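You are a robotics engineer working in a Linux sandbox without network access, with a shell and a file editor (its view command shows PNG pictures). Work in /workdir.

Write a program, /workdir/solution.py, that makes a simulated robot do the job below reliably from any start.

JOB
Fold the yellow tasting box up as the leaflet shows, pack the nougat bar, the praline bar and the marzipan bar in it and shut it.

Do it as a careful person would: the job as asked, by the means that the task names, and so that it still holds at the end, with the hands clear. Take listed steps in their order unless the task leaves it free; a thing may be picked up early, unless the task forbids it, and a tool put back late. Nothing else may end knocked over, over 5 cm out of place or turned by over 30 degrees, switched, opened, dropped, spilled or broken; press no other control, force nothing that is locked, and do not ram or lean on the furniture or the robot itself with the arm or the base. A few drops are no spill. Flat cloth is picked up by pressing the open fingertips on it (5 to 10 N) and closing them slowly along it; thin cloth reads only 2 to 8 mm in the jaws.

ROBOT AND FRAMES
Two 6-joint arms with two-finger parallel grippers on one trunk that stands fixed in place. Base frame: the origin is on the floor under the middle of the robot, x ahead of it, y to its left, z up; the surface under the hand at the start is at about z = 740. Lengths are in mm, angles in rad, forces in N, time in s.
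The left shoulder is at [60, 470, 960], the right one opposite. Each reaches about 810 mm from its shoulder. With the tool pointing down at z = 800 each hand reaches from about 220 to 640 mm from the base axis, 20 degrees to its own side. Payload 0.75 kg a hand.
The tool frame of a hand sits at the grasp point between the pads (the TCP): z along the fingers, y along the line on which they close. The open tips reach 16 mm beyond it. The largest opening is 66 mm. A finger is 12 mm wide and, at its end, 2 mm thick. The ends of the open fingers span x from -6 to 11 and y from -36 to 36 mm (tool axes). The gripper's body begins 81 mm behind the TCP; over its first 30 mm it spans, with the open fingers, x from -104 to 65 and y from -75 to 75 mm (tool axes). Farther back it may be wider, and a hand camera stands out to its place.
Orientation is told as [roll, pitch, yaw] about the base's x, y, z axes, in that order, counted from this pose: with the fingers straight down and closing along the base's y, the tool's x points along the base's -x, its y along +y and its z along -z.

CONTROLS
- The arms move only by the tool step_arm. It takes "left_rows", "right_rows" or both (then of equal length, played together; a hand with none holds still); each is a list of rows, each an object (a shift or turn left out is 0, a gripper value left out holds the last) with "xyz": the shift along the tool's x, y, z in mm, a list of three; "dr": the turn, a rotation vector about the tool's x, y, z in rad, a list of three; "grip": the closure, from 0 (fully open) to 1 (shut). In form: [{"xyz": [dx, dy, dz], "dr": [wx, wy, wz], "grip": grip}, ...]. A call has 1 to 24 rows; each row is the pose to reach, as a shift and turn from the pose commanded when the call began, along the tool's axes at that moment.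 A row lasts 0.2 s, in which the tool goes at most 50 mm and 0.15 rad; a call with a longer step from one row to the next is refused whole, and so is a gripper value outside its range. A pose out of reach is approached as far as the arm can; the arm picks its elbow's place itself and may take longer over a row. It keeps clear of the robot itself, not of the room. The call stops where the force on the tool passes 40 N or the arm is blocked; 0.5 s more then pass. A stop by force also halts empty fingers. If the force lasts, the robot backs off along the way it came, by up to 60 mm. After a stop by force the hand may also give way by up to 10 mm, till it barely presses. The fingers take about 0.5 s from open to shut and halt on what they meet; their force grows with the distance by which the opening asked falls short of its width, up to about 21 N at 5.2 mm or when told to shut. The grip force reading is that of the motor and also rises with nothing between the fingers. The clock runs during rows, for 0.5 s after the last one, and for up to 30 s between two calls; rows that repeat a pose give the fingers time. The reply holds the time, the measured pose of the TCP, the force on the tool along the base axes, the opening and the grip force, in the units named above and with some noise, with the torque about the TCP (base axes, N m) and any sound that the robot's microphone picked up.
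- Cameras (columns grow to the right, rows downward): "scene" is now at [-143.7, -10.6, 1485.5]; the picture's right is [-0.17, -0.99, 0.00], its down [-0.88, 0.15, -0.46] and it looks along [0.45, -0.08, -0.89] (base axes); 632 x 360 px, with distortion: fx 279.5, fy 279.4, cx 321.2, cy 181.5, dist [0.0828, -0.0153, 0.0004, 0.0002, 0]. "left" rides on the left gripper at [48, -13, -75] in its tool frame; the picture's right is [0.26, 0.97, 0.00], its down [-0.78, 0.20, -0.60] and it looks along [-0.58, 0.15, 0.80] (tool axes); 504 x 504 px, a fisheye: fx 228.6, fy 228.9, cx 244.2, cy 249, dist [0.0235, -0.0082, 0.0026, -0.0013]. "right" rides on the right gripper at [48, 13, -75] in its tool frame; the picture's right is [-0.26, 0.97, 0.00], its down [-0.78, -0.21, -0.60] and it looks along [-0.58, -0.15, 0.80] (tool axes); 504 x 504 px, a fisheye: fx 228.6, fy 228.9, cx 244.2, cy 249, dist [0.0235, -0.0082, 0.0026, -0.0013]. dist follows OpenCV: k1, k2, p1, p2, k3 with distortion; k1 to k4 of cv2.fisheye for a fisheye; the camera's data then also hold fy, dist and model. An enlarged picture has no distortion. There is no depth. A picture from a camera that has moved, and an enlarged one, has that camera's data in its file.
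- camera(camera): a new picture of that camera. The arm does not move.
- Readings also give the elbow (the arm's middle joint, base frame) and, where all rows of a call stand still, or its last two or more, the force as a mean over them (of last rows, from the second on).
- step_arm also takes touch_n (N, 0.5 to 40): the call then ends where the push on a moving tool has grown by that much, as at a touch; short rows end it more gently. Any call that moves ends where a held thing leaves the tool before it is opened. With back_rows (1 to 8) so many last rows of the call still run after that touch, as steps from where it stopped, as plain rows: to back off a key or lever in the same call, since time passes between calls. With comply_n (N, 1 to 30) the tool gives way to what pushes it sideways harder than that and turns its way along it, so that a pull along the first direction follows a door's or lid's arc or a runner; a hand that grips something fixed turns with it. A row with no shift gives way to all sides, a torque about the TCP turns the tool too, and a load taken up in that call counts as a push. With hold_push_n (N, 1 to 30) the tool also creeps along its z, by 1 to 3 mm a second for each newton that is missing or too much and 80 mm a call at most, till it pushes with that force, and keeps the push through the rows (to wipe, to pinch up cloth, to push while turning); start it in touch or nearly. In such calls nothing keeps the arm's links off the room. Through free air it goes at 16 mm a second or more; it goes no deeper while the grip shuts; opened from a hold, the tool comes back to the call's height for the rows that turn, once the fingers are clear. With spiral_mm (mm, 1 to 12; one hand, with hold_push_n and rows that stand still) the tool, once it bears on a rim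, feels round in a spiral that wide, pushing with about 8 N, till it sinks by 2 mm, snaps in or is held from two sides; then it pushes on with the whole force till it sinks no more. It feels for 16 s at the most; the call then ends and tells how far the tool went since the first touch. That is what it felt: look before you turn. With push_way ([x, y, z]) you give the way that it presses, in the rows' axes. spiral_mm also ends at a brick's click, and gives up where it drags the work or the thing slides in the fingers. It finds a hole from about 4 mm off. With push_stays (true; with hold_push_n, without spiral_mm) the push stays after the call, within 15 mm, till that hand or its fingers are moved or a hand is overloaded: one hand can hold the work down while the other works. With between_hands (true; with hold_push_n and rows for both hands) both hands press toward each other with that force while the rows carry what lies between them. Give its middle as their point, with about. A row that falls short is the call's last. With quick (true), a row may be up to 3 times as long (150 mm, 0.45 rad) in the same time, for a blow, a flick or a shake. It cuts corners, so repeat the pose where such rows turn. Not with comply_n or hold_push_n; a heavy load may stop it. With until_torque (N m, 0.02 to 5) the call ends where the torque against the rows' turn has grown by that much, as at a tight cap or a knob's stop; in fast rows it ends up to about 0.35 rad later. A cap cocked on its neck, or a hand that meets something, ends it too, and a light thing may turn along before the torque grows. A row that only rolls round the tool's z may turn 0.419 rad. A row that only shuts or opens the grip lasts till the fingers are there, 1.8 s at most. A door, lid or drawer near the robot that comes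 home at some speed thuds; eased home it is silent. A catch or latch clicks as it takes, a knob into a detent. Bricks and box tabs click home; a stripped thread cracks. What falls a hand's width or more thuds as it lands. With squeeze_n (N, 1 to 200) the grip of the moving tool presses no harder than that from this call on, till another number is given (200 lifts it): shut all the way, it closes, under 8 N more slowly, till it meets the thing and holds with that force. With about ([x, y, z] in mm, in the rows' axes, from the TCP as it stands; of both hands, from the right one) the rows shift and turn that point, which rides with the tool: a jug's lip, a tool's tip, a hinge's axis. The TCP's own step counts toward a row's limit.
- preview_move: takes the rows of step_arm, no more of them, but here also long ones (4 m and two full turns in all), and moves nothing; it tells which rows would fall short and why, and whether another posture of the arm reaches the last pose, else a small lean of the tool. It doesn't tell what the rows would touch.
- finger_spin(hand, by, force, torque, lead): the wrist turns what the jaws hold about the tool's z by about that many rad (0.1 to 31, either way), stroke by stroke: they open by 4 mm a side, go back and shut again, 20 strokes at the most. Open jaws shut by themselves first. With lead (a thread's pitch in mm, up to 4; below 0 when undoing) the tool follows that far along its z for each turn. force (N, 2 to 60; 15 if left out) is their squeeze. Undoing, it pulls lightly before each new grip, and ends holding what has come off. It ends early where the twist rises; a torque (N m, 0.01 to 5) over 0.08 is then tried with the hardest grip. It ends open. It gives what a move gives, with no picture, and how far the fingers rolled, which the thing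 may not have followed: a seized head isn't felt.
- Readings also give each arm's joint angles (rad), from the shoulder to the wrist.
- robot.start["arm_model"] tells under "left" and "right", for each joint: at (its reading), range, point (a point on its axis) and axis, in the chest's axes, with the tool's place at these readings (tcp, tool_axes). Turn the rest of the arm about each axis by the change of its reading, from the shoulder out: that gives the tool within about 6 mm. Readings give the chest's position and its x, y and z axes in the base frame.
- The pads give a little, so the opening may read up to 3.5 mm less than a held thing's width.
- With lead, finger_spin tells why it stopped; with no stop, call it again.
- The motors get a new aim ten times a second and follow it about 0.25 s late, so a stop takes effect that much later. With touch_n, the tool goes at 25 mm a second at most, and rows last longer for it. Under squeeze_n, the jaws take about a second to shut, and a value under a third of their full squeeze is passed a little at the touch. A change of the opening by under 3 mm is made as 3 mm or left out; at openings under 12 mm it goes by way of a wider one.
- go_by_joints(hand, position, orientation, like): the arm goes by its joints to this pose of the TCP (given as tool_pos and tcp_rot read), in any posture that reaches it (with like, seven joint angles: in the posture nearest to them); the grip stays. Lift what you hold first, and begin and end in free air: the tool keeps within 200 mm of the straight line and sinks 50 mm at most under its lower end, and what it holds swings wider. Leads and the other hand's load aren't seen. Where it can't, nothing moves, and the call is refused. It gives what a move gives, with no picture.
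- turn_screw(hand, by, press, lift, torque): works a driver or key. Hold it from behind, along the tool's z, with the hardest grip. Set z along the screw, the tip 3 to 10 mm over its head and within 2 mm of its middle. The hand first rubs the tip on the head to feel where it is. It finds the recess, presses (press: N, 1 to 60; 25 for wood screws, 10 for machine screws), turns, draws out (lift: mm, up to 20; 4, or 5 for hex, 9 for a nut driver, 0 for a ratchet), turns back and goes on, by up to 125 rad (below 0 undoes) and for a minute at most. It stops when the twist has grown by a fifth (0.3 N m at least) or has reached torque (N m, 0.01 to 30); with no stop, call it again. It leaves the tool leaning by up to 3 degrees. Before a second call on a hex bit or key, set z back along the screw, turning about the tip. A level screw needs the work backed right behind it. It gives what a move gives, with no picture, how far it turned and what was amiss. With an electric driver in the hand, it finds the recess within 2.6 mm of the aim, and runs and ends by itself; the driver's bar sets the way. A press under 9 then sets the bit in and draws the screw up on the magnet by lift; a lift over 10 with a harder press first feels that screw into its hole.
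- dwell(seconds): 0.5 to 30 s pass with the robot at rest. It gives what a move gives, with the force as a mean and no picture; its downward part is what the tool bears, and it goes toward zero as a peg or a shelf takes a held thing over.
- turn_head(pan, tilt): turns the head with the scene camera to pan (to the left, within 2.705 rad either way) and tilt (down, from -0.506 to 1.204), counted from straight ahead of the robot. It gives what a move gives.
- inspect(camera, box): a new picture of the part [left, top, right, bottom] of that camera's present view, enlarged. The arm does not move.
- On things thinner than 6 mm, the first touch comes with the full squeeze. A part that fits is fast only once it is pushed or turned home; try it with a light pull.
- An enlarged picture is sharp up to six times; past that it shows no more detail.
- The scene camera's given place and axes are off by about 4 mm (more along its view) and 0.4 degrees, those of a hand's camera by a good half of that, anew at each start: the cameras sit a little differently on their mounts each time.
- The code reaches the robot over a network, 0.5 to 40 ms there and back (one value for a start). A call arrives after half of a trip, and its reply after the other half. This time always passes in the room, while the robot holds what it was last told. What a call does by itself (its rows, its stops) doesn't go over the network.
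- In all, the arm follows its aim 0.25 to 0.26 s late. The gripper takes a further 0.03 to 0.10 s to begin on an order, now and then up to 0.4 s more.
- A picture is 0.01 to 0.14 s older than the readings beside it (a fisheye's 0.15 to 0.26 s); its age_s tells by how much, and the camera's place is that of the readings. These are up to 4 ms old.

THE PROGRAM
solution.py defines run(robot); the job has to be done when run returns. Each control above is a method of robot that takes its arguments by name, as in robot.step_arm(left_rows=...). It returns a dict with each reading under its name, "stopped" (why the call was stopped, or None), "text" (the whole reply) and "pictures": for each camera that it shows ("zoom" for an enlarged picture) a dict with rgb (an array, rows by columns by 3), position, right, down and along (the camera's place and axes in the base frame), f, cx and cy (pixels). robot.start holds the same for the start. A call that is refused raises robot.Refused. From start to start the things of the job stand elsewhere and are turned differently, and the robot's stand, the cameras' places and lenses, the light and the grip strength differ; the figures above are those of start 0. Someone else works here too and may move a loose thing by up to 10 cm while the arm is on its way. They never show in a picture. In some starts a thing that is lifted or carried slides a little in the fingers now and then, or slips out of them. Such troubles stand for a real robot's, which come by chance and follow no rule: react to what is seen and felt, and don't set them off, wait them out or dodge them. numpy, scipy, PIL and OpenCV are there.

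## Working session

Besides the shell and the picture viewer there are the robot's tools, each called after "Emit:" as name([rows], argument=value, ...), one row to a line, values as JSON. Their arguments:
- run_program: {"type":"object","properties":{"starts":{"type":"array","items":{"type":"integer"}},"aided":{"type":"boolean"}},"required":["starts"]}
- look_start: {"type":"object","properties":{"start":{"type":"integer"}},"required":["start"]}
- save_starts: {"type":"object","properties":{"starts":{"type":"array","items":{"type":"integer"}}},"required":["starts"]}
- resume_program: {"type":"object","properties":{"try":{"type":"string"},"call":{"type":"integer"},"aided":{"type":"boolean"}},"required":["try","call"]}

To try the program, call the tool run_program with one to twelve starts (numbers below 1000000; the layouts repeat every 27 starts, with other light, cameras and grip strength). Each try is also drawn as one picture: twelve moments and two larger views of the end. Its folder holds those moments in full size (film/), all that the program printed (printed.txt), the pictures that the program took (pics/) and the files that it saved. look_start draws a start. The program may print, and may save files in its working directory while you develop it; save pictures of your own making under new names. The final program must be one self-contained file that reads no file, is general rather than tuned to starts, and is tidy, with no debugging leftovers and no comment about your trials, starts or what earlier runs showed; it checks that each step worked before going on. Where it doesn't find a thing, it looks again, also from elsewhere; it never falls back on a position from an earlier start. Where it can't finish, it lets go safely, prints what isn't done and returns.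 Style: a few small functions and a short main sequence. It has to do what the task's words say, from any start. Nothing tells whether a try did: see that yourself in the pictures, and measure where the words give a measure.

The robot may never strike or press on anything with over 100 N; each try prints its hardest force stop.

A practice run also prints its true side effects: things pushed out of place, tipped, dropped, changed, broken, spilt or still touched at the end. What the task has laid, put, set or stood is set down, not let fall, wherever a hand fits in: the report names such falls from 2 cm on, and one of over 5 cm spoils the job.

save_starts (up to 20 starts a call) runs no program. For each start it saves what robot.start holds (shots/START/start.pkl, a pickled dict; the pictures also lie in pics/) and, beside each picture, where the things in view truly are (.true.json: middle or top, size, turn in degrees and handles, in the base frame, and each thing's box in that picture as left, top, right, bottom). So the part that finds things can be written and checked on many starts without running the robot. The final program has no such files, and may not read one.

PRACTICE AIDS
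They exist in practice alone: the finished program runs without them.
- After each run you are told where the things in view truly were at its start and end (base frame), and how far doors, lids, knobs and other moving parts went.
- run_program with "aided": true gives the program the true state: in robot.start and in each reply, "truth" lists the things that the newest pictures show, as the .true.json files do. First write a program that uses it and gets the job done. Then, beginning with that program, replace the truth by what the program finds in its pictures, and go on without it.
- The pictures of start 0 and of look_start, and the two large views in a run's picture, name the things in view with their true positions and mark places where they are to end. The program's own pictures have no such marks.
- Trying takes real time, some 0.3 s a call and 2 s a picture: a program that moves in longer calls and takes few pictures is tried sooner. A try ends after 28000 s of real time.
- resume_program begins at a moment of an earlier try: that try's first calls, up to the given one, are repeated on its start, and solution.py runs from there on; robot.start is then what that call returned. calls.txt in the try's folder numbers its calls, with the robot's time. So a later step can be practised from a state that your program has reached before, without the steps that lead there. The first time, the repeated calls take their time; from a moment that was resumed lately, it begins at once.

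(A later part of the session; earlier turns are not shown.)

```bash
cd /workdir && cat x.py && cat e064.py && cat e.py
```

```text
def look(arm,slip=6,bend=3,cheat=True):
    rig=arm.rig; P=rig.call('camera',camera=arm.name)['pictures'][arm.name]
    if cheat: adopt(rig)
    a=arm.pose(); v=View(P,a@arm.mount); m=fit_box(v,rig.box,arm,slip,bend,(30,20,12,8,5,3,3)); overlay(v,m)
    log('look',arm.name,m.good.sum(),'/',len(m.good),state(rig.box),'hand moved',arm.pose()[:3,3]-a[:3,3]); return m
def see(rig,tag='',w=60,up=20):
    P=zoom(rig,apply(rig.box.pose,[0,20+up,20]),w); return truth(rig,tag)
def hold(arm,x,y,tilt=22,force=10,heading=None,z=2,across=-X):
    rig=arm.rig; s=arm.side
    H=lambda z:rig.box.pose@hand_pose([x,y,z],lean(tilt,90+90*s if heading is None else heading),across)
    arm.travel(H(65),gap=0,rest=1); look(arm); arm.move(H(12),H(z),speed=80); arm.move(H(z),forces=[0,0,-force]); show(arm,rig.box.pose,'hold')
def rise(arm,z=75,gap=None):
    a=arm.aim(); arm.move(a,shift(0,0,max(0,TABLE+z-a[2,3]))@a,speed=120,gaps=gap)
def fold_side(arm):
    rig=arm.rig; s=arm.side; F=[0,-33.5*s,0]; name=arm.name+' side'
    H=lambda x,z:rig.box.pose@hand_pose([s*x,0,z],lean(50,90+90*s),-X,F)
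    arm.travel(H(135,50),gap=66); arm.move(H(130,12),rest=1); look(arm)
    arm.move(H(128,1),H(110,1),forces=[0,0,-1],part=F,speed=50); show(arm,rig.box.pose,'under',F)
    an=np.radians([20,45,70,95,120,140]); R=rig.box.pose[:3,:3]
    arm.move(*[H(81.5+27*np.cos(a)+1.5*np.sin(a),1.5+27*np.sin(a)-1.5*np.cos(a)) for a in an],forces=[R@[-s*np.sin(a),0,np.cos(a)]*f for a,f in zip(an,(1,1.5,2,2,2.5,3))],part=F,rest=10)
    rig.call('dwell',seconds=15); show(arm,rig.box.pose,'over',F); see(rig,'over')
    arm.move(H(72,32),H(92,45),H(110,60)); see(rig,'free'); rig.box.angles[name]=82

def best(arm,options):
    return max(options,key=lambda poses:min(leeway(solve(arm.side,p)) for p in poses))
def fold_ear(arm,end,top=162,r=33,deep=99):
    rig=arm.rig; s=arm.side; side=arm.name+' side'; name=f"{arm.name} {'front' if end<0 else 'back'} ear"; point,axis=crease(name); a0=rig.box.angles[name]
    def H(a,flip,x=deep): return rig.box.frames()[side]@spin(axis,a,point)@hand_pose([s*x,end*(59+r-.21*(x-deep)),1.5],[-s,.21*end,0],flip*Z)
    flip=max((1,-1),key=lambda f:min(leeway(solve(s,H(a,f)))-9*(abs(solve(s,H(a,f))[5]-solve(s,H(a+20,f))[5])>1) for a in range(0,150,20)))
    arm.travel(H(a0,flip,140),gap=30,rest=1); look(arm); a0=rig.box.angles[name]
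    arm.move(H(a0,flip)); arm.jaws(0); show(arm,rig.box.frames()[name],'gripped'); rig.box.angles[side]=84
    arm.move(*[H(a,flip) for a in np.linspace(a0,top,9)[1:]],speed=100,rest=10)
    arm.move(*[H(a,flip) for a in np.linspace(top,88,5)[1:]],speed=100); arm.jaws(20); arm.move(H(88,flip,150)); rig.box.angles[name]=85; rig.box.angles[side]=82

def pry_front(arm,top=50,N=3):
    rig=arm.rig; F=[0,33.5*arm.side,0]; R=rig.box.pose[:3,:3]
    H=lambda y,z:rig.box.pose@hand_pose([10,y,z],lean(20,90),-Y*arm.side,F)
    arm.travel(H(-150,60),gap=66); arm.move(H(-150,15),rest=1); look(arm)
    arm.move(H(-146,1)); arm.move(H(-145,0),H(-139.5,0),H(-139.5,0),forces=[[0,0,-1.5],[0,0,-1.5],R@[0,N,-1]],part=F,speed=40); show(arm,rig.box.pose,'on edge',F)
    for a0,a1 in ((0,top/2),):
        an=np.radians(np.linspace(a0,a1,4)[1:])
        arm.move(*[H(-61.5-77*np.cos(a),1+77*np.sin(a)) for a in an],forces=[R@[0,N*np.cos(a)+.7*np.sin(a),-N*np.sin(a)+.7*np.cos(a)] for a in an],part=F,speed=60); show(arm,rig.box.pose,'lifted',F); see(rig)
    arm.move(H(-150,50),H(-165,30)); see(rig,'free')

def drag(arm,dx,dy):
    arm.move(shift(dx,dy,0)@arm.aim(),forces=[3*np.sign(dx),0,-12],speed=40); arm.move(arm.aim(),forces=[0,0,-18]); arm.rig.box.pose=shift(dx,dy,0)@arm.rig.box.pose
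def preview(arm,poses,gap=None):
    ms=[shift(TIP)@inv(arm.command)@m@shift(-TIP) for m in poses]
    r=arm.rig.call('preview_move',**{arm.name+'_rows':[dict(xyz=m[:3,3].tolist(),dr=rotvec(m).tolist()) for m in ms]})
    return r['text']
def raise_front(arm,tilt=33,x=15):
    rig=arm.rig; F=[0,33.5*arm.side,0]; R=rig.box.pose[:3,:3]
    H=lambda y,z:rig.box.pose@hand_pose([x,y,z],lean(tilt,90),-Y*arm.side,F)
    arm.travel(H(-148,40),gap=66); arm.move(H(-146,12),rest=1); look(arm)
    arm.move(H(-140,2),H(-125,1),H(-102,1),forces=[[0,0,0],[0,0,-1],R@[0,1.5,-1]],part=F,speed=50); show(arm,rig.box.pose,'under',F); see(rig)
    for an,rs,fs in (((10,20,35),(37,33,29),(2,2,2)),((55,75,97),(27,27,27),(2,2,2.5))):
        an=np.radians(an)
        arm.move(*[H(-61.5-r*np.cos(a)-1.5*np.sin(a),1.5+r*np.sin(a)-1.5*np.cos(a)) for a,r in zip(an,rs)],forces=[R@[0,np.sin(a)+.5*np.cos(a),np.cos(a)]*f for a,f in zip(an,fs)],part=F,speed=50,rest=3); show(arm,rig.box.pose,'up',F); see(rig)
    arm.move(H(-80,25),H(-125,20)); see(rig,'free')
def jaw_pose(rig,x,a,b,side):
    a,b=np.array(a,float),np.array(b,float); d=a-b; c=(a+b)/2
    return rig.box.pose@hand_pose([x,*c],lean(np.degrees(np.arctan2(d[1],d[0])),90),-Y*side),np.linalg.norm(d)
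def roll_front(arm,x=35):
    rig=arm.rig; R=rig.box.pose[:3,:3]
    J=lambda a,b:jaw_pose(rig,x,a,b,arm.side)
    H=lambda y,z:rig.box.pose@hand_pose([x,y,z],lean(30,90),-Y*arm.side)
    rise(arm,85); arm.travel(H(-118,90),gap=0); arm.move(H(-118,56),rest=1); look(arm)
    for steps in ([((-75,58),(-100,31),(0,.5,0)),((-41,58),(-65,30),(0,1.5,0))],[((-33,45),(-65,27),(0,1,-1)),((-34,31),(-65,24),(0,.5,-2))],[((-42,20),(-64,20),(0,0,-2))]):
        P=[J(a,b) for a,b,f in steps]
        arm.move(*[p for p,g in P],gaps=[g for p,g in P],forces=[R@f for a,b,f in steps],speed=50); show(arm,rig.box.pose,'roll'); see(rig)
    p,g=J((-53.5,18),(-63,18)); arm.move(p,p,gaps=[10,0],rest=3); show(arm,rig.box.pose,'pinch'); see(rig)
    arm.jaws(30); see(rig,'open'); rise(arm,90); arm.nudge(0,-90,0); see(rig,'free')
TRIM=np.array([0.06,0.025,0.02,0.1,0.04,0.05])
def track(arm,poses,gaps,speed=50,each=None):
    trim=np.zeros(6)
    for i,(p,g) in enumerate(zip(poses,gaps)):
        arm.strain=arm.strain-trim; path=arm.line([p],speed,gaps=g); arm.strain=arm.strain+trim
        arm.rig.play({arm:[(q,s+trim,o) for q,s,o in path]})
        if each: each(i)
        new=np.clip(trim+0.7*(arm.goal-arm.read_joints()),-TRIM,TRIM); arm.strain=arm.strain-trim+new; trim=new
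def roll_front(arm,x=35):
    rig=arm.rig; R=rig.box.pose[:3,:3]
    H=lambda y,z,g:rig.box.pose@hand_pose([x,y,z],-Z,-Y*arm.side,[0,-g/2*arm.side,0])
    rise(arm,90); arm.travel(H(-125,95,36),gap=36); arm.move(H(-125,52,36),rest=1); look(arm)
    W=[(-105,57,36),(-90,66,36),(-72,70,36),(-56,69,36),(-47,63,36),(-41,55,36),(-37.5,46,36),(-37,37,35),(-38,30,32),(-40,24,28),(-44,19,22),(-49,17,15),(-53,17,10),(-58,17,0)]
    def each(i):
        show(arm,rig.box.pose,'A',[0,-arm.gap()/2*arm.side,0])
        if i>1: see(rig)
    track(arm,[H(*w) for w in W],[w[2] for w in W],each=each)
    arm.move(arm.aim(),gaps=30,rest=2); see(rig,'open'); rise(arm,90); arm.nudge(0,-90,0); see(rig,'free')
def fold_wing(arm,y=165,r=22,top=160,wait=8):
    rig=arm.rig; s=arm.side; F=[0,-33.5*s,0]; name=arm.name+' lid wing'; R=rig.box.pose[:3,:3]
    H=lambda x,z:rig.box.pose@hand_pose([s*x,y,z],lean(50,90+90*s),-X,F)
    an=np.radians([20,45,70,95,120,140,top])
    arm.move(*[H(76+r*np.cos(a)+1.5*np.sin(a),1.5+r*np.sin(a)-1.5*np.cos(a)) for a in an],forces=[R@[-s*np.sin(a),0,np.cos(a)]*f for a,f in zip(an,(1,1.5,2,2,2.5,3,3))],part=F)
    rig.call('dwell',seconds=wait); show(arm,rig.box.pose,'over',F); see(rig,'over',up=60)
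    arm.move(H(66,28),H(85,42),H(110,60)); see(rig,'free',up=60); rig.box.angles[name]=88
def under(arm,y,x):
    rig=arm.rig; s=arm.side; F=[0,-33.5*s,0]
    H=lambda x,z:rig.box.pose@hand_pose([s*x,y,z],lean(50,90+90*s),-X,F)
    arm.travel(H(140,50),gap=66); arm.move(H(135,12),rest=1); look(arm)
    arm.move(H(128,1),H(x,1),forces=[0,0,-1],part=F,speed=50); show(arm,rig.box.pose,'under',F)
    return H
def back_off(arm,d=70,gap=None): arm.move(arm.aim(),shift(0,0,10)@arm.aim()@shift(0,0,-d),speed=120,gaps=gap)
def follow(arm,name,grip,angles,speed=100,rest=0,pull=0):
    box=arm.rig.box; old={k:box.angles[k] for k in angles}; poses=[]; fs=[]
    n=int(max(abs(angles[k]-old[k]) for k in angles)/15)+1
    for t in np.arange(1,n+1)/n:
        box.angles.update({k:old[k]+t*(angles[k]-old[k]) for k in angles}); poses.append(box.frames()[name]@grip); fs.append(box.frames()['lid'][:3,1]*pull)
    arm.move(*poses,speed=speed,rest=rest,forces=fs)
def seel(rig,tag=''):
    zoom(rig,apply(rig.box.pose,[0,90,80]),75); return truth(rig,tag)
def squeeze_flap(arm):
    rig=arm.rig; s=arm.side; Lf=rig.box.frames()['lid']
    def H(a,roll,r=20,x=50,wide=0):
        a,p=np.radians([a,roll]); u=np.array([0,np.sin(p),np.cos(p)]); v=np.array([0,-np.cos(p),np.sin(p)])
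        Bc=np.array([s*x,211.6+r*np.cos(a)+1.5*np.sin(a),1.5+r*np.sin(a)-1.5*np.cos(a)])-9.3*v; g=(Bc[2]+14*np.sin(p))/np.cos(p)
        return Lf@hand_pose(Bc-u*g/2,-s*X,-s*u),g+wide
    p,g=H(65,30,x=130,wide=20); arm.move(p,gaps=g,rest=1); look(arm,8,6); Lf=rig.box.frames()['lid']; a0=rig.box.angles['lid flap']
    for steps in ([H(a0-12,30,wide=16)],[H(a0,30),H(110,30)],[H(140,20,22)],[H(165,10,25)]):
        arm.move(*[p for p,g in steps],gaps=[g for p,g in steps],speed=60,rest=2); show(arm,Lf,'sq'); seel(rig)
    rig.call('dwell',seconds=5); p,g=H(100,15,wide=16); arm.move(p,gaps=g); arm.move(H(100,15,x=140,wide=16)[0]); seel(rig,'free')

def bend_wing(arm,top=110):
    rig=arm.rig; s=arm.side; box=rig.box; name=arm.name+' lid wing'
    grip=hand_pose([s*95,178,1.5],[-s,-.7,0],s*Z)
    arm.travel(box.frames()[name]@shift(0,0,25)@grip@shift(0,0,-70),gap=44,rest=1); look(arm,8,6)
    arm.move(box.frames()[name]@grip@shift(0,0,-45),box.frames()[name]@grip); arm.jaws(0); show(arm,box.frames()[name],'pinch'); seel(rig,'pinched')
    follow(arm,name,grip,{name:top},rest=10); seel(rig,'twisted')
    follow(arm,name,grip,{name:60}); arm.jaws(25); arm.move(arm.aim()@shift(0,0,-45)); seel(rig,'free')
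def squeeze_wing(arm,top=155):
    rig=arm.rig; s=arm.side; box=rig.box; name=arm.name+' lid wing'
    def H(x,g,z=0): return box.frames()['lid']@hand_pose([s*x,165,g/2+z],[-s,-.3,0],s*Z)
    arm.travel(H(150,30,15),gap=30,rest=1); look(arm,8,6)
    for steps in ([(115,30,-10),(90,28,-8)],[(76,24,-1)],[(62,21,0)],[(50,17,0),(42,13,0)]):
        arm.move(*[H(*p) for p in steps],gaps=[p[1] for p in steps],speed=60,rest=2); show(arm,box.frames()['lid'],'sq'); seel(rig)
    rig.call('dwell',seconds=5); arm.move(H(60,26,-2),H(130,30,-4),gaps=[26,30]); seel(rig,'free')
def grab_side(arm,y=0,tilt=25):
    rig=arm.rig; s=arm.side; grip=hand_pose([s*81.5,y,7],lean(tilt,90),-X)
    arm.travel(rig.box.pose@grip@shift(0,0,-70),gap=36,rest=1); look(arm)
    arm.move(rig.box.pose@grip,speed=60); arm.jaws(0); show(arm,rig.box.pose,'side'); return grip

def hold2(arm,x=0,y=8,force=18):
    rig=arm.rig; s=arm.side
    H=lambda z:rig.box.pose@hand_pose([x,y,z],lean(35,90+12*s),np.cross(Z,lean(35,90+12*s)))
    arm.travel(H(80),gap=64); arm.move(H(30),H(2),speed=60); arm.move(H(2),forces=[0,0,-force],rest=1); show(arm,rig.box.pose,'hold'); look(arm,12,8)

def squeeze_flap(arm):
    rig=arm.rig; s=arm.side
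    def H(y,z,roll,x=48):
        p=np.radians(roll); return rig.box.frames()['lid']@hand_pose([s*x,y,z],-s*X,-s*np.array([0,np.sin(p),np.cos(p)]))
    arm.move(H(230,25,30,130),gaps=40,rest=1); look(arm,8,6); arm.move(H(230,2,30,120),H(228,2,30)); D=-rig.box.frames()['lid'][:3,1]
    for steps in ([(207,4,30,26,3)],[(195,5,20,22,5)],[(182,7,8,20,5)],[(180,3,5,12,2)],[(180,3,5,0,1)]):
        arm.move(*[H(*p[:3]) for p in steps],gaps=[p[3] for p in steps],forces=[D*p[4] for p in steps],speed=60,rest=2); show(arm,rig.box.frames()['lid'],'sq'); seel(rig)
    rig.call('dwell',seconds=3); arm.move(H(195,8,10),gaps=36); arm.move(H(205,8,10,130)); seel(rig,'free')
def squeeze_wings(rig):
    box=rig.box; arms=(rig.left,rig.right)
    def H(arm,x,g,z=0): return box.frames()['lid']@hand_pose([arm.side*x,165,g/2+z],[-arm.side,-.3,0],arm.side*Z)
    for arm in arms: arm.travel(H(arm,150,30,35),gap=30,rest=1); look(arm,8,6); arm.frame=box.frames()['lid']; arm.move(H(arm,130,30,-6))
    def H(arm,x,g,z=0): return arm.frame@hand_pose([arm.side*x,165,g/2+z],[-arm.side,-.3,0],arm.side*Z)
    def both(steps,**k): rig.play({a:a.line([H(a,*p[:3]) for p in steps],60,gaps=[p[1] for p in steps],forces=[-a.side*a.frame[:3,0]*p[3] for p in steps]) for a in arms},**k)
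    for steps in ([(90,28,-5,0)],[(76,24,-1,2)],[(62,21,0,4)],[(48,19,0,5)],[(42,13,0,2)]):
        both(steps,rest=2); [show(a,a.frame,'sq') for a in arms]; seel(rig)
    rig.call('dwell',seconds=4); both([(60,26,-2,0),(130,30,-4,0)]); seel(rig,'free')

def finger(arm,name,tilt=50,along=0):
    """pose maker: lower finger at distance d from the crease, height z"""
    c,axis=crease(name); o=np.cross(Z,axis); box=arm.rig.box; t=np.radians(tilt)
    def H(d,z,f): return box.pose@hand_pose(c*[1,1,0]+along*axis+d*o+z*Z,-np.sin(t)*o-np.cos(t)*Z,f*o,[0,33.5*f,0])
    f=max((1,-1),key=lambda f:leeway(solve(arm.side,H(20,20,f)))-.2*abs(solve(arm.side,H(20,20,f))[5]))
    return (lambda d,z:H(d,z,f)),[0,33.5*f,0],o
def get_under(arm,name,d,along=0,start=55):
    H,F,o=finger(arm,name,along=along)
    arm.travel(H(start,50),gap=66); arm.move(H(start-3,12),rest=1); look(arm)
    arm.move(H(start-5,3),H(d,3),speed=50); arm.settle(); arm.move(H(d,1),forces=[0,0,-1],part=F); show(arm,arm.rig.box.pose,'under',F)
def sweep(arm,name,r,top,along=0,wait=6):
    rig=arm.rig; H,F,o=finger(arm,name,along=along); look(arm,10); R=rig.box.pose[:3,:3]
    show(arm,rig.box.pose,'start',F); an=np.radians(np.linspace(35,top,7))
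    arm.move(*[H(r*np.cos(a)+1.5*np.sin(a),1.5+r*np.sin(a)-1.5*np.cos(a)) for a in an],forces=[R@(-o*np.sin(a)+Z*np.cos(a))*(1+a) for a in an],part=F)
    rig.call('dwell',seconds=wait); show(arm,rig.box.pose,'over',F); seel(rig,'over')
    arm.move(H(-10,28),H(10,42),H(40,60)); seel(rig,'free')

def finger(arm,name,tilt=50,along=0):
    c,axis=crease(name); o=np.cross(Z,axis); box=arm.rig.box; t=np.radians(tilt)
    def H(d,z,f,g=66): return box.pose@hand_pose(c*[1,1,0]+along*axis+d*o+z*Z,-np.sin(t)*o-np.cos(t)*Z,f*o,[0,(g/2+.5)*f,0])
    f=max((1,-1),key=lambda f:leeway(solve(arm.side,H(20,20,f)))-.2*abs(solve(arm.side,H(20,20,f))[5]))
    return (lambda d,z,g=66:H(d,z,f,g)),[0,33.5*f,0],o
def sweep(arm,name,r,top,along=0,wait=6,g=24,k=1):
    rig=arm.rig; H,F,o=finger(arm,name,along=along); look(arm,10); R=rig.box.pose[:3,:3]
    show(arm,rig.box.pose,'start',F); F=np.array(F)*(g+1)/67
    P=lambda a:H(r*np.cos(a)+1.5*np.sin(a),1.5+r*np.sin(a)-1.5*np.cos(a),g)
    arm.move(H(r,3,g),gaps=g,rest=2); show(arm,rig.box.pose,'narrow',F)
    for an in (np.radians([30,55]),np.radians([80,105]),np.radians([(105+top)/2,top])):
        arm.move(*[P(a) for a in an],forces=[R@(-o*np.sin(a)+Z*np.cos(a))*(1.5+a)*k for a in an],part=F,speed=60); show(arm,rig.box.pose,'sw',F); seel(rig)
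    rig.call('dwell',seconds=wait)
    arm.move(H(-10,28,g),H(10,42,g),H(40,60,g)); seel(rig,'free')
def hold_top(arm,force=14):
    rig=arm.rig; H=lambda y,z:rig.box.pose@hand_pose([0,y,z],lean(62,90),-Y)
    arm.travel(H(-75,85),gap=0,rest=1); look(arm); arm.move(H(-46,52),H(-46,42)); arm.move(H(-46,42),forces=[0,0,-force]); show(arm,rig.box.pose,'top')
def lid_pose(box,bw,lid,s=85,off=0,tilt=50):
    b=Box(box.pose); b.angles.update({'back wall':bw,'lid':lid}); f=b.frames()['lid']
    return hand_pose(apply(f,[0,99.7+s,-off]),box.pose[:3,:3]@lean(tilt,-90),box.pose[:3,:3]@X),f[:3,2]
def push_lid(arm,steps,force=2,**k):
    P=[lid_pose(arm.rig.box,*s) for s in steps]
    arm.move(*[p for p,n in P],forces=[n*force for p,n in P],speed=70,**k); show(arm,arm.rig.box.pose,str(steps[-1])); seel(arm.rig)
def block(arm):
    rig=arm.rig; H=lambda y,z:rig.box.pose@hand_pose([0,y,z],lean(45,90),-X)
    arm.travel(H(-110,70),gap=66,rest=1); look(arm,8); arm.move(H(-80,12),H(-66,12)); arm.settle(); show(arm,rig.box.pose,'block')
def sweep(arm,name,r,top,along=0,wait=6,g=24,k=1):
    rig=arm.rig; H,F,o=finger(arm,name,along=along); look(arm,10); R=rig.box.pose[:3,:3]; c=crease(name)[0]
    F=np.array(F)*(g+1)/67
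    P=lambda a:H(r*np.cos(a)+1.5*np.sin(a),1.5+r*np.sin(a)-1.5*np.cos(a),g)
    def go(an): arm.move(*[P(a) for a in an],forces=[R@(-o*np.sin(a)+Z*np.cos(a))*(1.5+a)*k for a in an],part=F,speed=60)
    def now():
        p=apply(inv(rig.box.pose)@arm.pose(),F)-c; return np.degrees(np.arctan2(p[2],p@o)+1.5/np.hypot(p[2],p@o))
    arm.move(H(r,3,g),gaps=g,rest=2); a=min(95,top-25); go(np.radians(np.linspace(30,a,4)))
    for _ in range(6):
        log('sweep',a,now())
        if now()>top-3: break
        a+=0.7*(top-now()); go(np.radians([a]))
    rig.call('dwell',seconds=wait); seel(rig,'over')
    arm.move(H(-2,28,g),H(10,42,g),H(40,60,g)); seel(rig,'free')
def hold_top(arm,force=14,y=-46):
    rig=arm.rig; H=lambda y,z:rig.box.pose@hand_pose([0,y,z],lean(62,90),-Y); R=rig.box.pose[:3,:3]
    arm.travel(H(-75,85),gap=0,rest=1); look(arm); arm.move(H(y,52),H(y,42)); arm.settle(); arm.move(H(y,42),forces=R@[0,4,-force]); show(arm,rig.box.pose,'top')
def turn_p2(rig,B1):
    L,R,box=rig.left,rig.right,rig.box
    L.travel(box.pose@hand_pose([-260,100,120],lean(35,0),-X)); G=hand_pose([0,-58,17],-Z,-Y)
    R.travel(box.pose@shift(0,0,70)@G,gap=36,rest=1); look(R); R.move(box.pose@G); R.jaws(0,squeeze_n=8); R.jaws(0)
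    B0=box.pose; R.move(*[between(B0,B1,t)@shift(0,0,1)@G for t in(.25,.5,.75,1)],speed=70); box.pose=B1; R.jaws(30,squeeze_n=200); rise(R,90); seel(rig,'turned'); mark(rig)
def sweep(arm,name,top,along=0,wait=4,g=24,r=24):
    rig=arm.rig; H,F,o=finger(arm,name,along=along); R=rig.box.pose[:3,:3]; c=crease(name)[0]
    F=np.array(F)*(g+1)/67
    P=lambda a:H(r*np.cos(a)+1.5*np.sin(a),1.5+r*np.sin(a)-1.5*np.cos(a),g)
    def now():
        p=apply(inv(rig.box.pose)@arm.pose(),F)-c; return np.array([p@o,p[2],np.degrees(np.arctan2(p[2],p@o)+1.5/np.hypot(p[2],p@o))])
    arm.move(H(20,3,g),gaps=g,rest=2); arm.move(H(20,15,g),forces=[0,0,4],part=F); log('lifted',now())
    an=np.radians(np.r_[np.arange(55,top-8,15),top,top])
    track(arm,[P(a) for a in an],[g]*len(an),each=lambda i:log('  ',round(np.degrees(an[i])),now()))
    rig.call('dwell',seconds=wait); seel(rig,'over')
    arm.move(H(0,30,g),H(15,42,g),H(40,60,g)); seel(rig,'free')
def experiment(robot):
    rig=resume(robot,'059',361); L,R=rig.left,rig.right; box=rig.box; Rm=box.pose[:3,:3]
    T=lambda y,z,t=22:box.pose@hand_pose([0,y,z],lean(t,90),Y,[0,1.7,0])
    def V(bw,a,t,s=57,off=0):
        p,n=lid_pose(box,bw,a,s,off); return box.pose@hand_pose(apply(inv(box.pose),p[:3,3]),lean(t,-90),Y,[0,-33,0])
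    push_lid(L,[(90,48),(88,30),(60,15),(45,10,85,30)],0)
    L.travel(V(45,10,50,70,35),gap=66,rest=2); look(L); Rm=box.pose[:3,:3]; mark(rig,'open behind')
    S=[(50,18,50,70),(75,20,50,65),(88,32,45,60),(90,50,35,57),(90,60,30,57),(90,66,28,57)]
    for ss in (S[:3],S[3:]):
        L.move(*[V(*s) for s in ss],forces=[lid_pose(box,*s[:2])[1]*3 for s in ss],part=[0,-33,0],speed=70); show(L,box.pose,'V',[0,34,0]); seel(rig)
    mark(rig,'lid 66'); back_off(R,40); R.move(shift(0,-60,50)@R.aim()); R.travel(T(-150,90)); R.move(T(-92,46)); R.settle(); look(R); R.move(T(-82,45)); R.settle(); seel(rig); mark(rig,'ready')
    def each(i): show(R,box.pose); show(L,box.pose,'V',[0,34,0]); seel(rig); mark(rig)
    track(R,[T(-62,45),T(-52,45),T(-44,45),T(-44,45),T(-46,36)],[0]*5,each=each)
    a0=L.aim()
    for a,f in ((8,5),(16,7)): L.move(shift(0,0,-a)@a0,forces=Rm@[0,-3,-f]); each(0)
    R.move(T(-58,52),T(-90,70)); seel(rig,'right off'); L.move(shift(0,0,-24)@a0,forces=[0,0,-10],rest=10); each(0); rise(L,120); rig.call('dwell',seconds=20); seel(rig); mark(rig)
def experiment(robot):
    rig=begin(robot); v=scene_view(rig); T=rig.truth; T=T['things'] if isinstance(T,dict) else T; out=[(v.picture,T)]
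    for t in T:
        if 'bar' in t['name'] and np.hypot(t['centre'][0]-60,abs(t['centre'][1])-470)<560:
            arm=rig.left if t['centre'][1]>0 else rig.right
            P=max((on_table(*t['centre'][:2],t['yaw'])@hand_pose([0,0,80],-Z,f*X) for f in(1,-1)),key=lambda p:leeway(solve(arm.side,p)))
            arm.travel(P,rest=1); v=hand_view(arm); out.append((v.picture,v.pose,arm.pose(),t))
    pickle.dump(out,open('bars.pkl','wb')); mark(rig)
```

```bash
cd /workdir && cat lib.py && cat last.sh && ls runs | tail -80 | tr '\n' ' '
```

```text
import glob,json,pickle,sys,copy,time
for _f in sorted(glob.glob('/workdir/src/*.py')): exec(compile(open(_f).read(),_f,'exec'))
np.set_printoptions(precision=1,suppress=True,linewidth=200)
def load(f):
    P=json.load(open(f+'.json')); P['rgb']=cv2.imread(f+'.png')[:,:,::-1].copy(); return P
def draw(view,m,s=1):
    im=cv2.resize(view.picture['rgb'],None,fx=s,fy=s)
    for p,g in zip(m.pixels,m.good): cv2.circle(im,tuple(int(round(v)) for v in (p+.5)*s-.5),1,(0,0,255) if g else (255,0,0),-1)
    return im
def save(ims,cols=2,name='m.png'):
    h=max(i.shape[0] for i in ims); w=max(i.shape[1] for i in ims)
    ims=[np.pad(i,((0,h-i.shape[0]),(0,w-i.shape[1]),(0,0))) for i in ims]; ims+=[ims[0]*0]*(-len(ims)%cols)
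    cv2.imwrite(name,np.vstack([np.hstack(ims[i:i+cols]) for i in range(0,len(ims),cols)])[:,:,::-1])
def ang(box): return {k:round(v,1) for k,v in box.angles.items() if abs(v)>1.5}
def where(m): return np.array([m[0,3],m[1,3],np.degrees(np.arctan2(m[1,0],m[0,0]))])
class FakeRig:
    def __init__(s,run,n):
        st,arms,s.reply=pickle.load(open(glob.glob(f'/workdir/runs/{run}*/state.pkl')[0],'rb'))[n]
        s.__dict__.update(st)
        if isinstance(st.get('box'),dict): s.box=Box.__new__(Box); s.box.lid_down=False; s.box.__dict__.update(st['box'])
        for nm,d in zip(('left','right'),arms):
            a=Arm.__new__(Arm); a.__dict__.update(d); a.rig=s; setattr(s,nm,a)
#!/bin/sh
cd /workdir; r=$(ls -d runs/* | tail -1); sed -E 's/ (RFE|LFE|LBE|RBE|LS|RS|FW|WT|IW)=(8[4-9]|9[0-4])//g' $r/log.txt | cut -c1-230; echo $r; ls $r/pics $r | grep -E 'zoom.png|^v.*jpg' | sed 's/_zoom.png//' | tr '\n' ' '
002_start0 003_start0 004_start0 005_start0 006_start0 007_start0 008_start9 009_start9 010_start9 011_start9 012_start9 013_start9 014_start9 015_start9 016_start9 017_start9 018_start9 019_start9 020_start9 021_start9 022_start9 023_start9 024_start9 025_start9 026_start9 027_start9 028_start9 029_start9 030_start9 031_start9 032_start9 033_start9 034_start9 035_start9 036_start9 037_start9 038_start9 039_start9 040_start9 041_start9 042_start9 043_start9 044_start9 045_start9 046_start9 047_start9 048_start9 049_start9 050_start9 051_start9 052_start9 053_start9 054_start9 055_start9 056_start9 057_start9 058_start9 059_start9 060_start9 061_start9 062_start9 063_start9 064_start9 065_start0 065_start10 065_start4 065_start7 
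```

```bash
cd /workdir && ls runs/017* runs/048* | head -40; for r in 017 018 032 034; do echo "== $r"; f=$(ls runs/${r}_*/solution.py 2>/dev/null); [ -n "$f" ] && awk '/^def experiment/{p=1} p' $f | tail -25; done
```

```text
runs/017_start9:
calls.txt
film
film.png
log.txt
pics
printed.txt
solution.py
state.pkl

runs/048_start9:
calls.txt
film
film.png
log.txt
pics
printed.txt
solution.py
state.pkl
v256.jpg
v264.jpg
v274.jpg
v278.jpg
v289.jpg
v292.jpg
== 017
def experiment(robot):
    rig=resume(robot,'012',33); L,R=rig.left,rig.right; B=rig.box
    F=[0,-33.5,0]
    def see(tag):
        show(R,B,tag,F); rig.call('camera',camera='scene'); return truth(rig)
    H=lambda x,z:B@hand_pose([x,0,z],lean(18,180),-X,F)
    rig.play({L:L.line([shift(0,0,60)@L.aim()],100),R:R.line([shift(0,0,40)@R.aim()],100)})
    G=lambda z:B@hand_pose([-104,0,z],lean(18,20),X)
    L.travel(G(60),rest=1); look0(L,B); L.move(G(12),rest=1); show(L,B); L.move(G(-12),speed=30); show(L,B)
    rig.call('camera',camera='scene'); B=tb(rig)
    R.travel(H(126,20),rest=1); look0(R,B); R.move(H(126,6)); down(R,B,F,step=1.5); mark(rig,'ready'); zoom(rig,B[:3,3],55)
    for top in (15,25,40,60):
        R.move(H(109,-1),speed=30); see('pushed')
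        arc=lambda a:H(-81.5+191*np.cos(np.radians(a)),1+191*np.sin(np.radians(a)))
        last=0
        for a in (4,10,15,25,40,60):
            if a>top: break
            R.move(*[arc(b) for b in np.linspace(last,a,4)[1:]],speed=50); last=a
            if a in(4,10,top): A=see(a)
        R.nudge(0,-30,10); A=see('off'); mark(rig)
        if A.get('left side',0)>1: break
        R.move(H(130,20),rest=1); look0(R,B); R.move(H(126,6)); down(R,B,F,step=1.5)
        if top==25: break

== 018
def experiment(robot):
    rig=resume(robot,'017',47); L,R=rig.left,rig.right
    rig.call('camera',camera='scene'); B=tb(rig)
    F=[0,-33.5,0]
    def see(tag):
        show(R,B,tag,F); rig.call('camera',camera='scene'); return truth(rig)
    H=lambda x,z,t=18:B@hand_pose([x,0,z],lean(t,180),-X,F)
    R.move(H(109,-1),speed=30)
    arc=lambda a,r=191,t=18:H(-81.5+r*np.cos(np.radians(a)),1+r*np.sin(np.radians(a)),t)
    R.move(*[arc(b) for b in np.linspace(3,45,15)],speed=60); see(45); zoom(rig,B[:3,3],65)
    R.move(*[arc(b) for b in np.linspace(42,33,4)],speed=60); see(33)
    R.move(*[arc(b,205) for b in np.linspace(30,27,2)],speed=60); R.nudge(0,-25,0); see('off'); mark(rig)
    rig.call('dwell',seconds=10); see('10 s'); zoom(rig,B[:3,3],65)
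== 032
def experiment(robot):
    rig=resume(robot,'031',120); L,R=rig.left,rig.right
    rig.box.pose=shift(419,-7,740)@spin(Z,-93); adopt(rig) if 0 else None; rig.box.angles['right side']=82
    drag(L,-18,5); rise(R,90); rise(L,70); L.travel(rig.box.pose@hand_pose([-150,0,80],lean(30,0),-X)); hold(R,38,25,30,18); fold_side(L); mark(rig,'left side')
    fold_ear(L,-1); rise(L,90); fold_ear(L,1); rise(L,90); mark(rig)
    rise(R,90); R.nudge(0,-80,0); hold(L,-38,30,30,18); fold_ear(R,1); rise(R,90); fold_ear(R,-1); rise(R,90); mark(rig,'ears done')
    see(rig); drag(L,420-rig.box.pose[0,3],0); pry_front(R); mark(rig); raise_front(R); mark(rig,'raised'); roll_front(R); mark(rig)
== 034
def experiment(robot):
    rig=resume(robot,'033',176); L,R=rig.left,rig.right
    fold_ear(R,-1); rise(R,90); mark(rig,'ears done')
    see(rig); drag(L,420-rig.box.pose[0,3],0); pry_front(R); mark(rig); raise_front(R); mark(rig,'raised'); roll_front(R); mark(rig)
```

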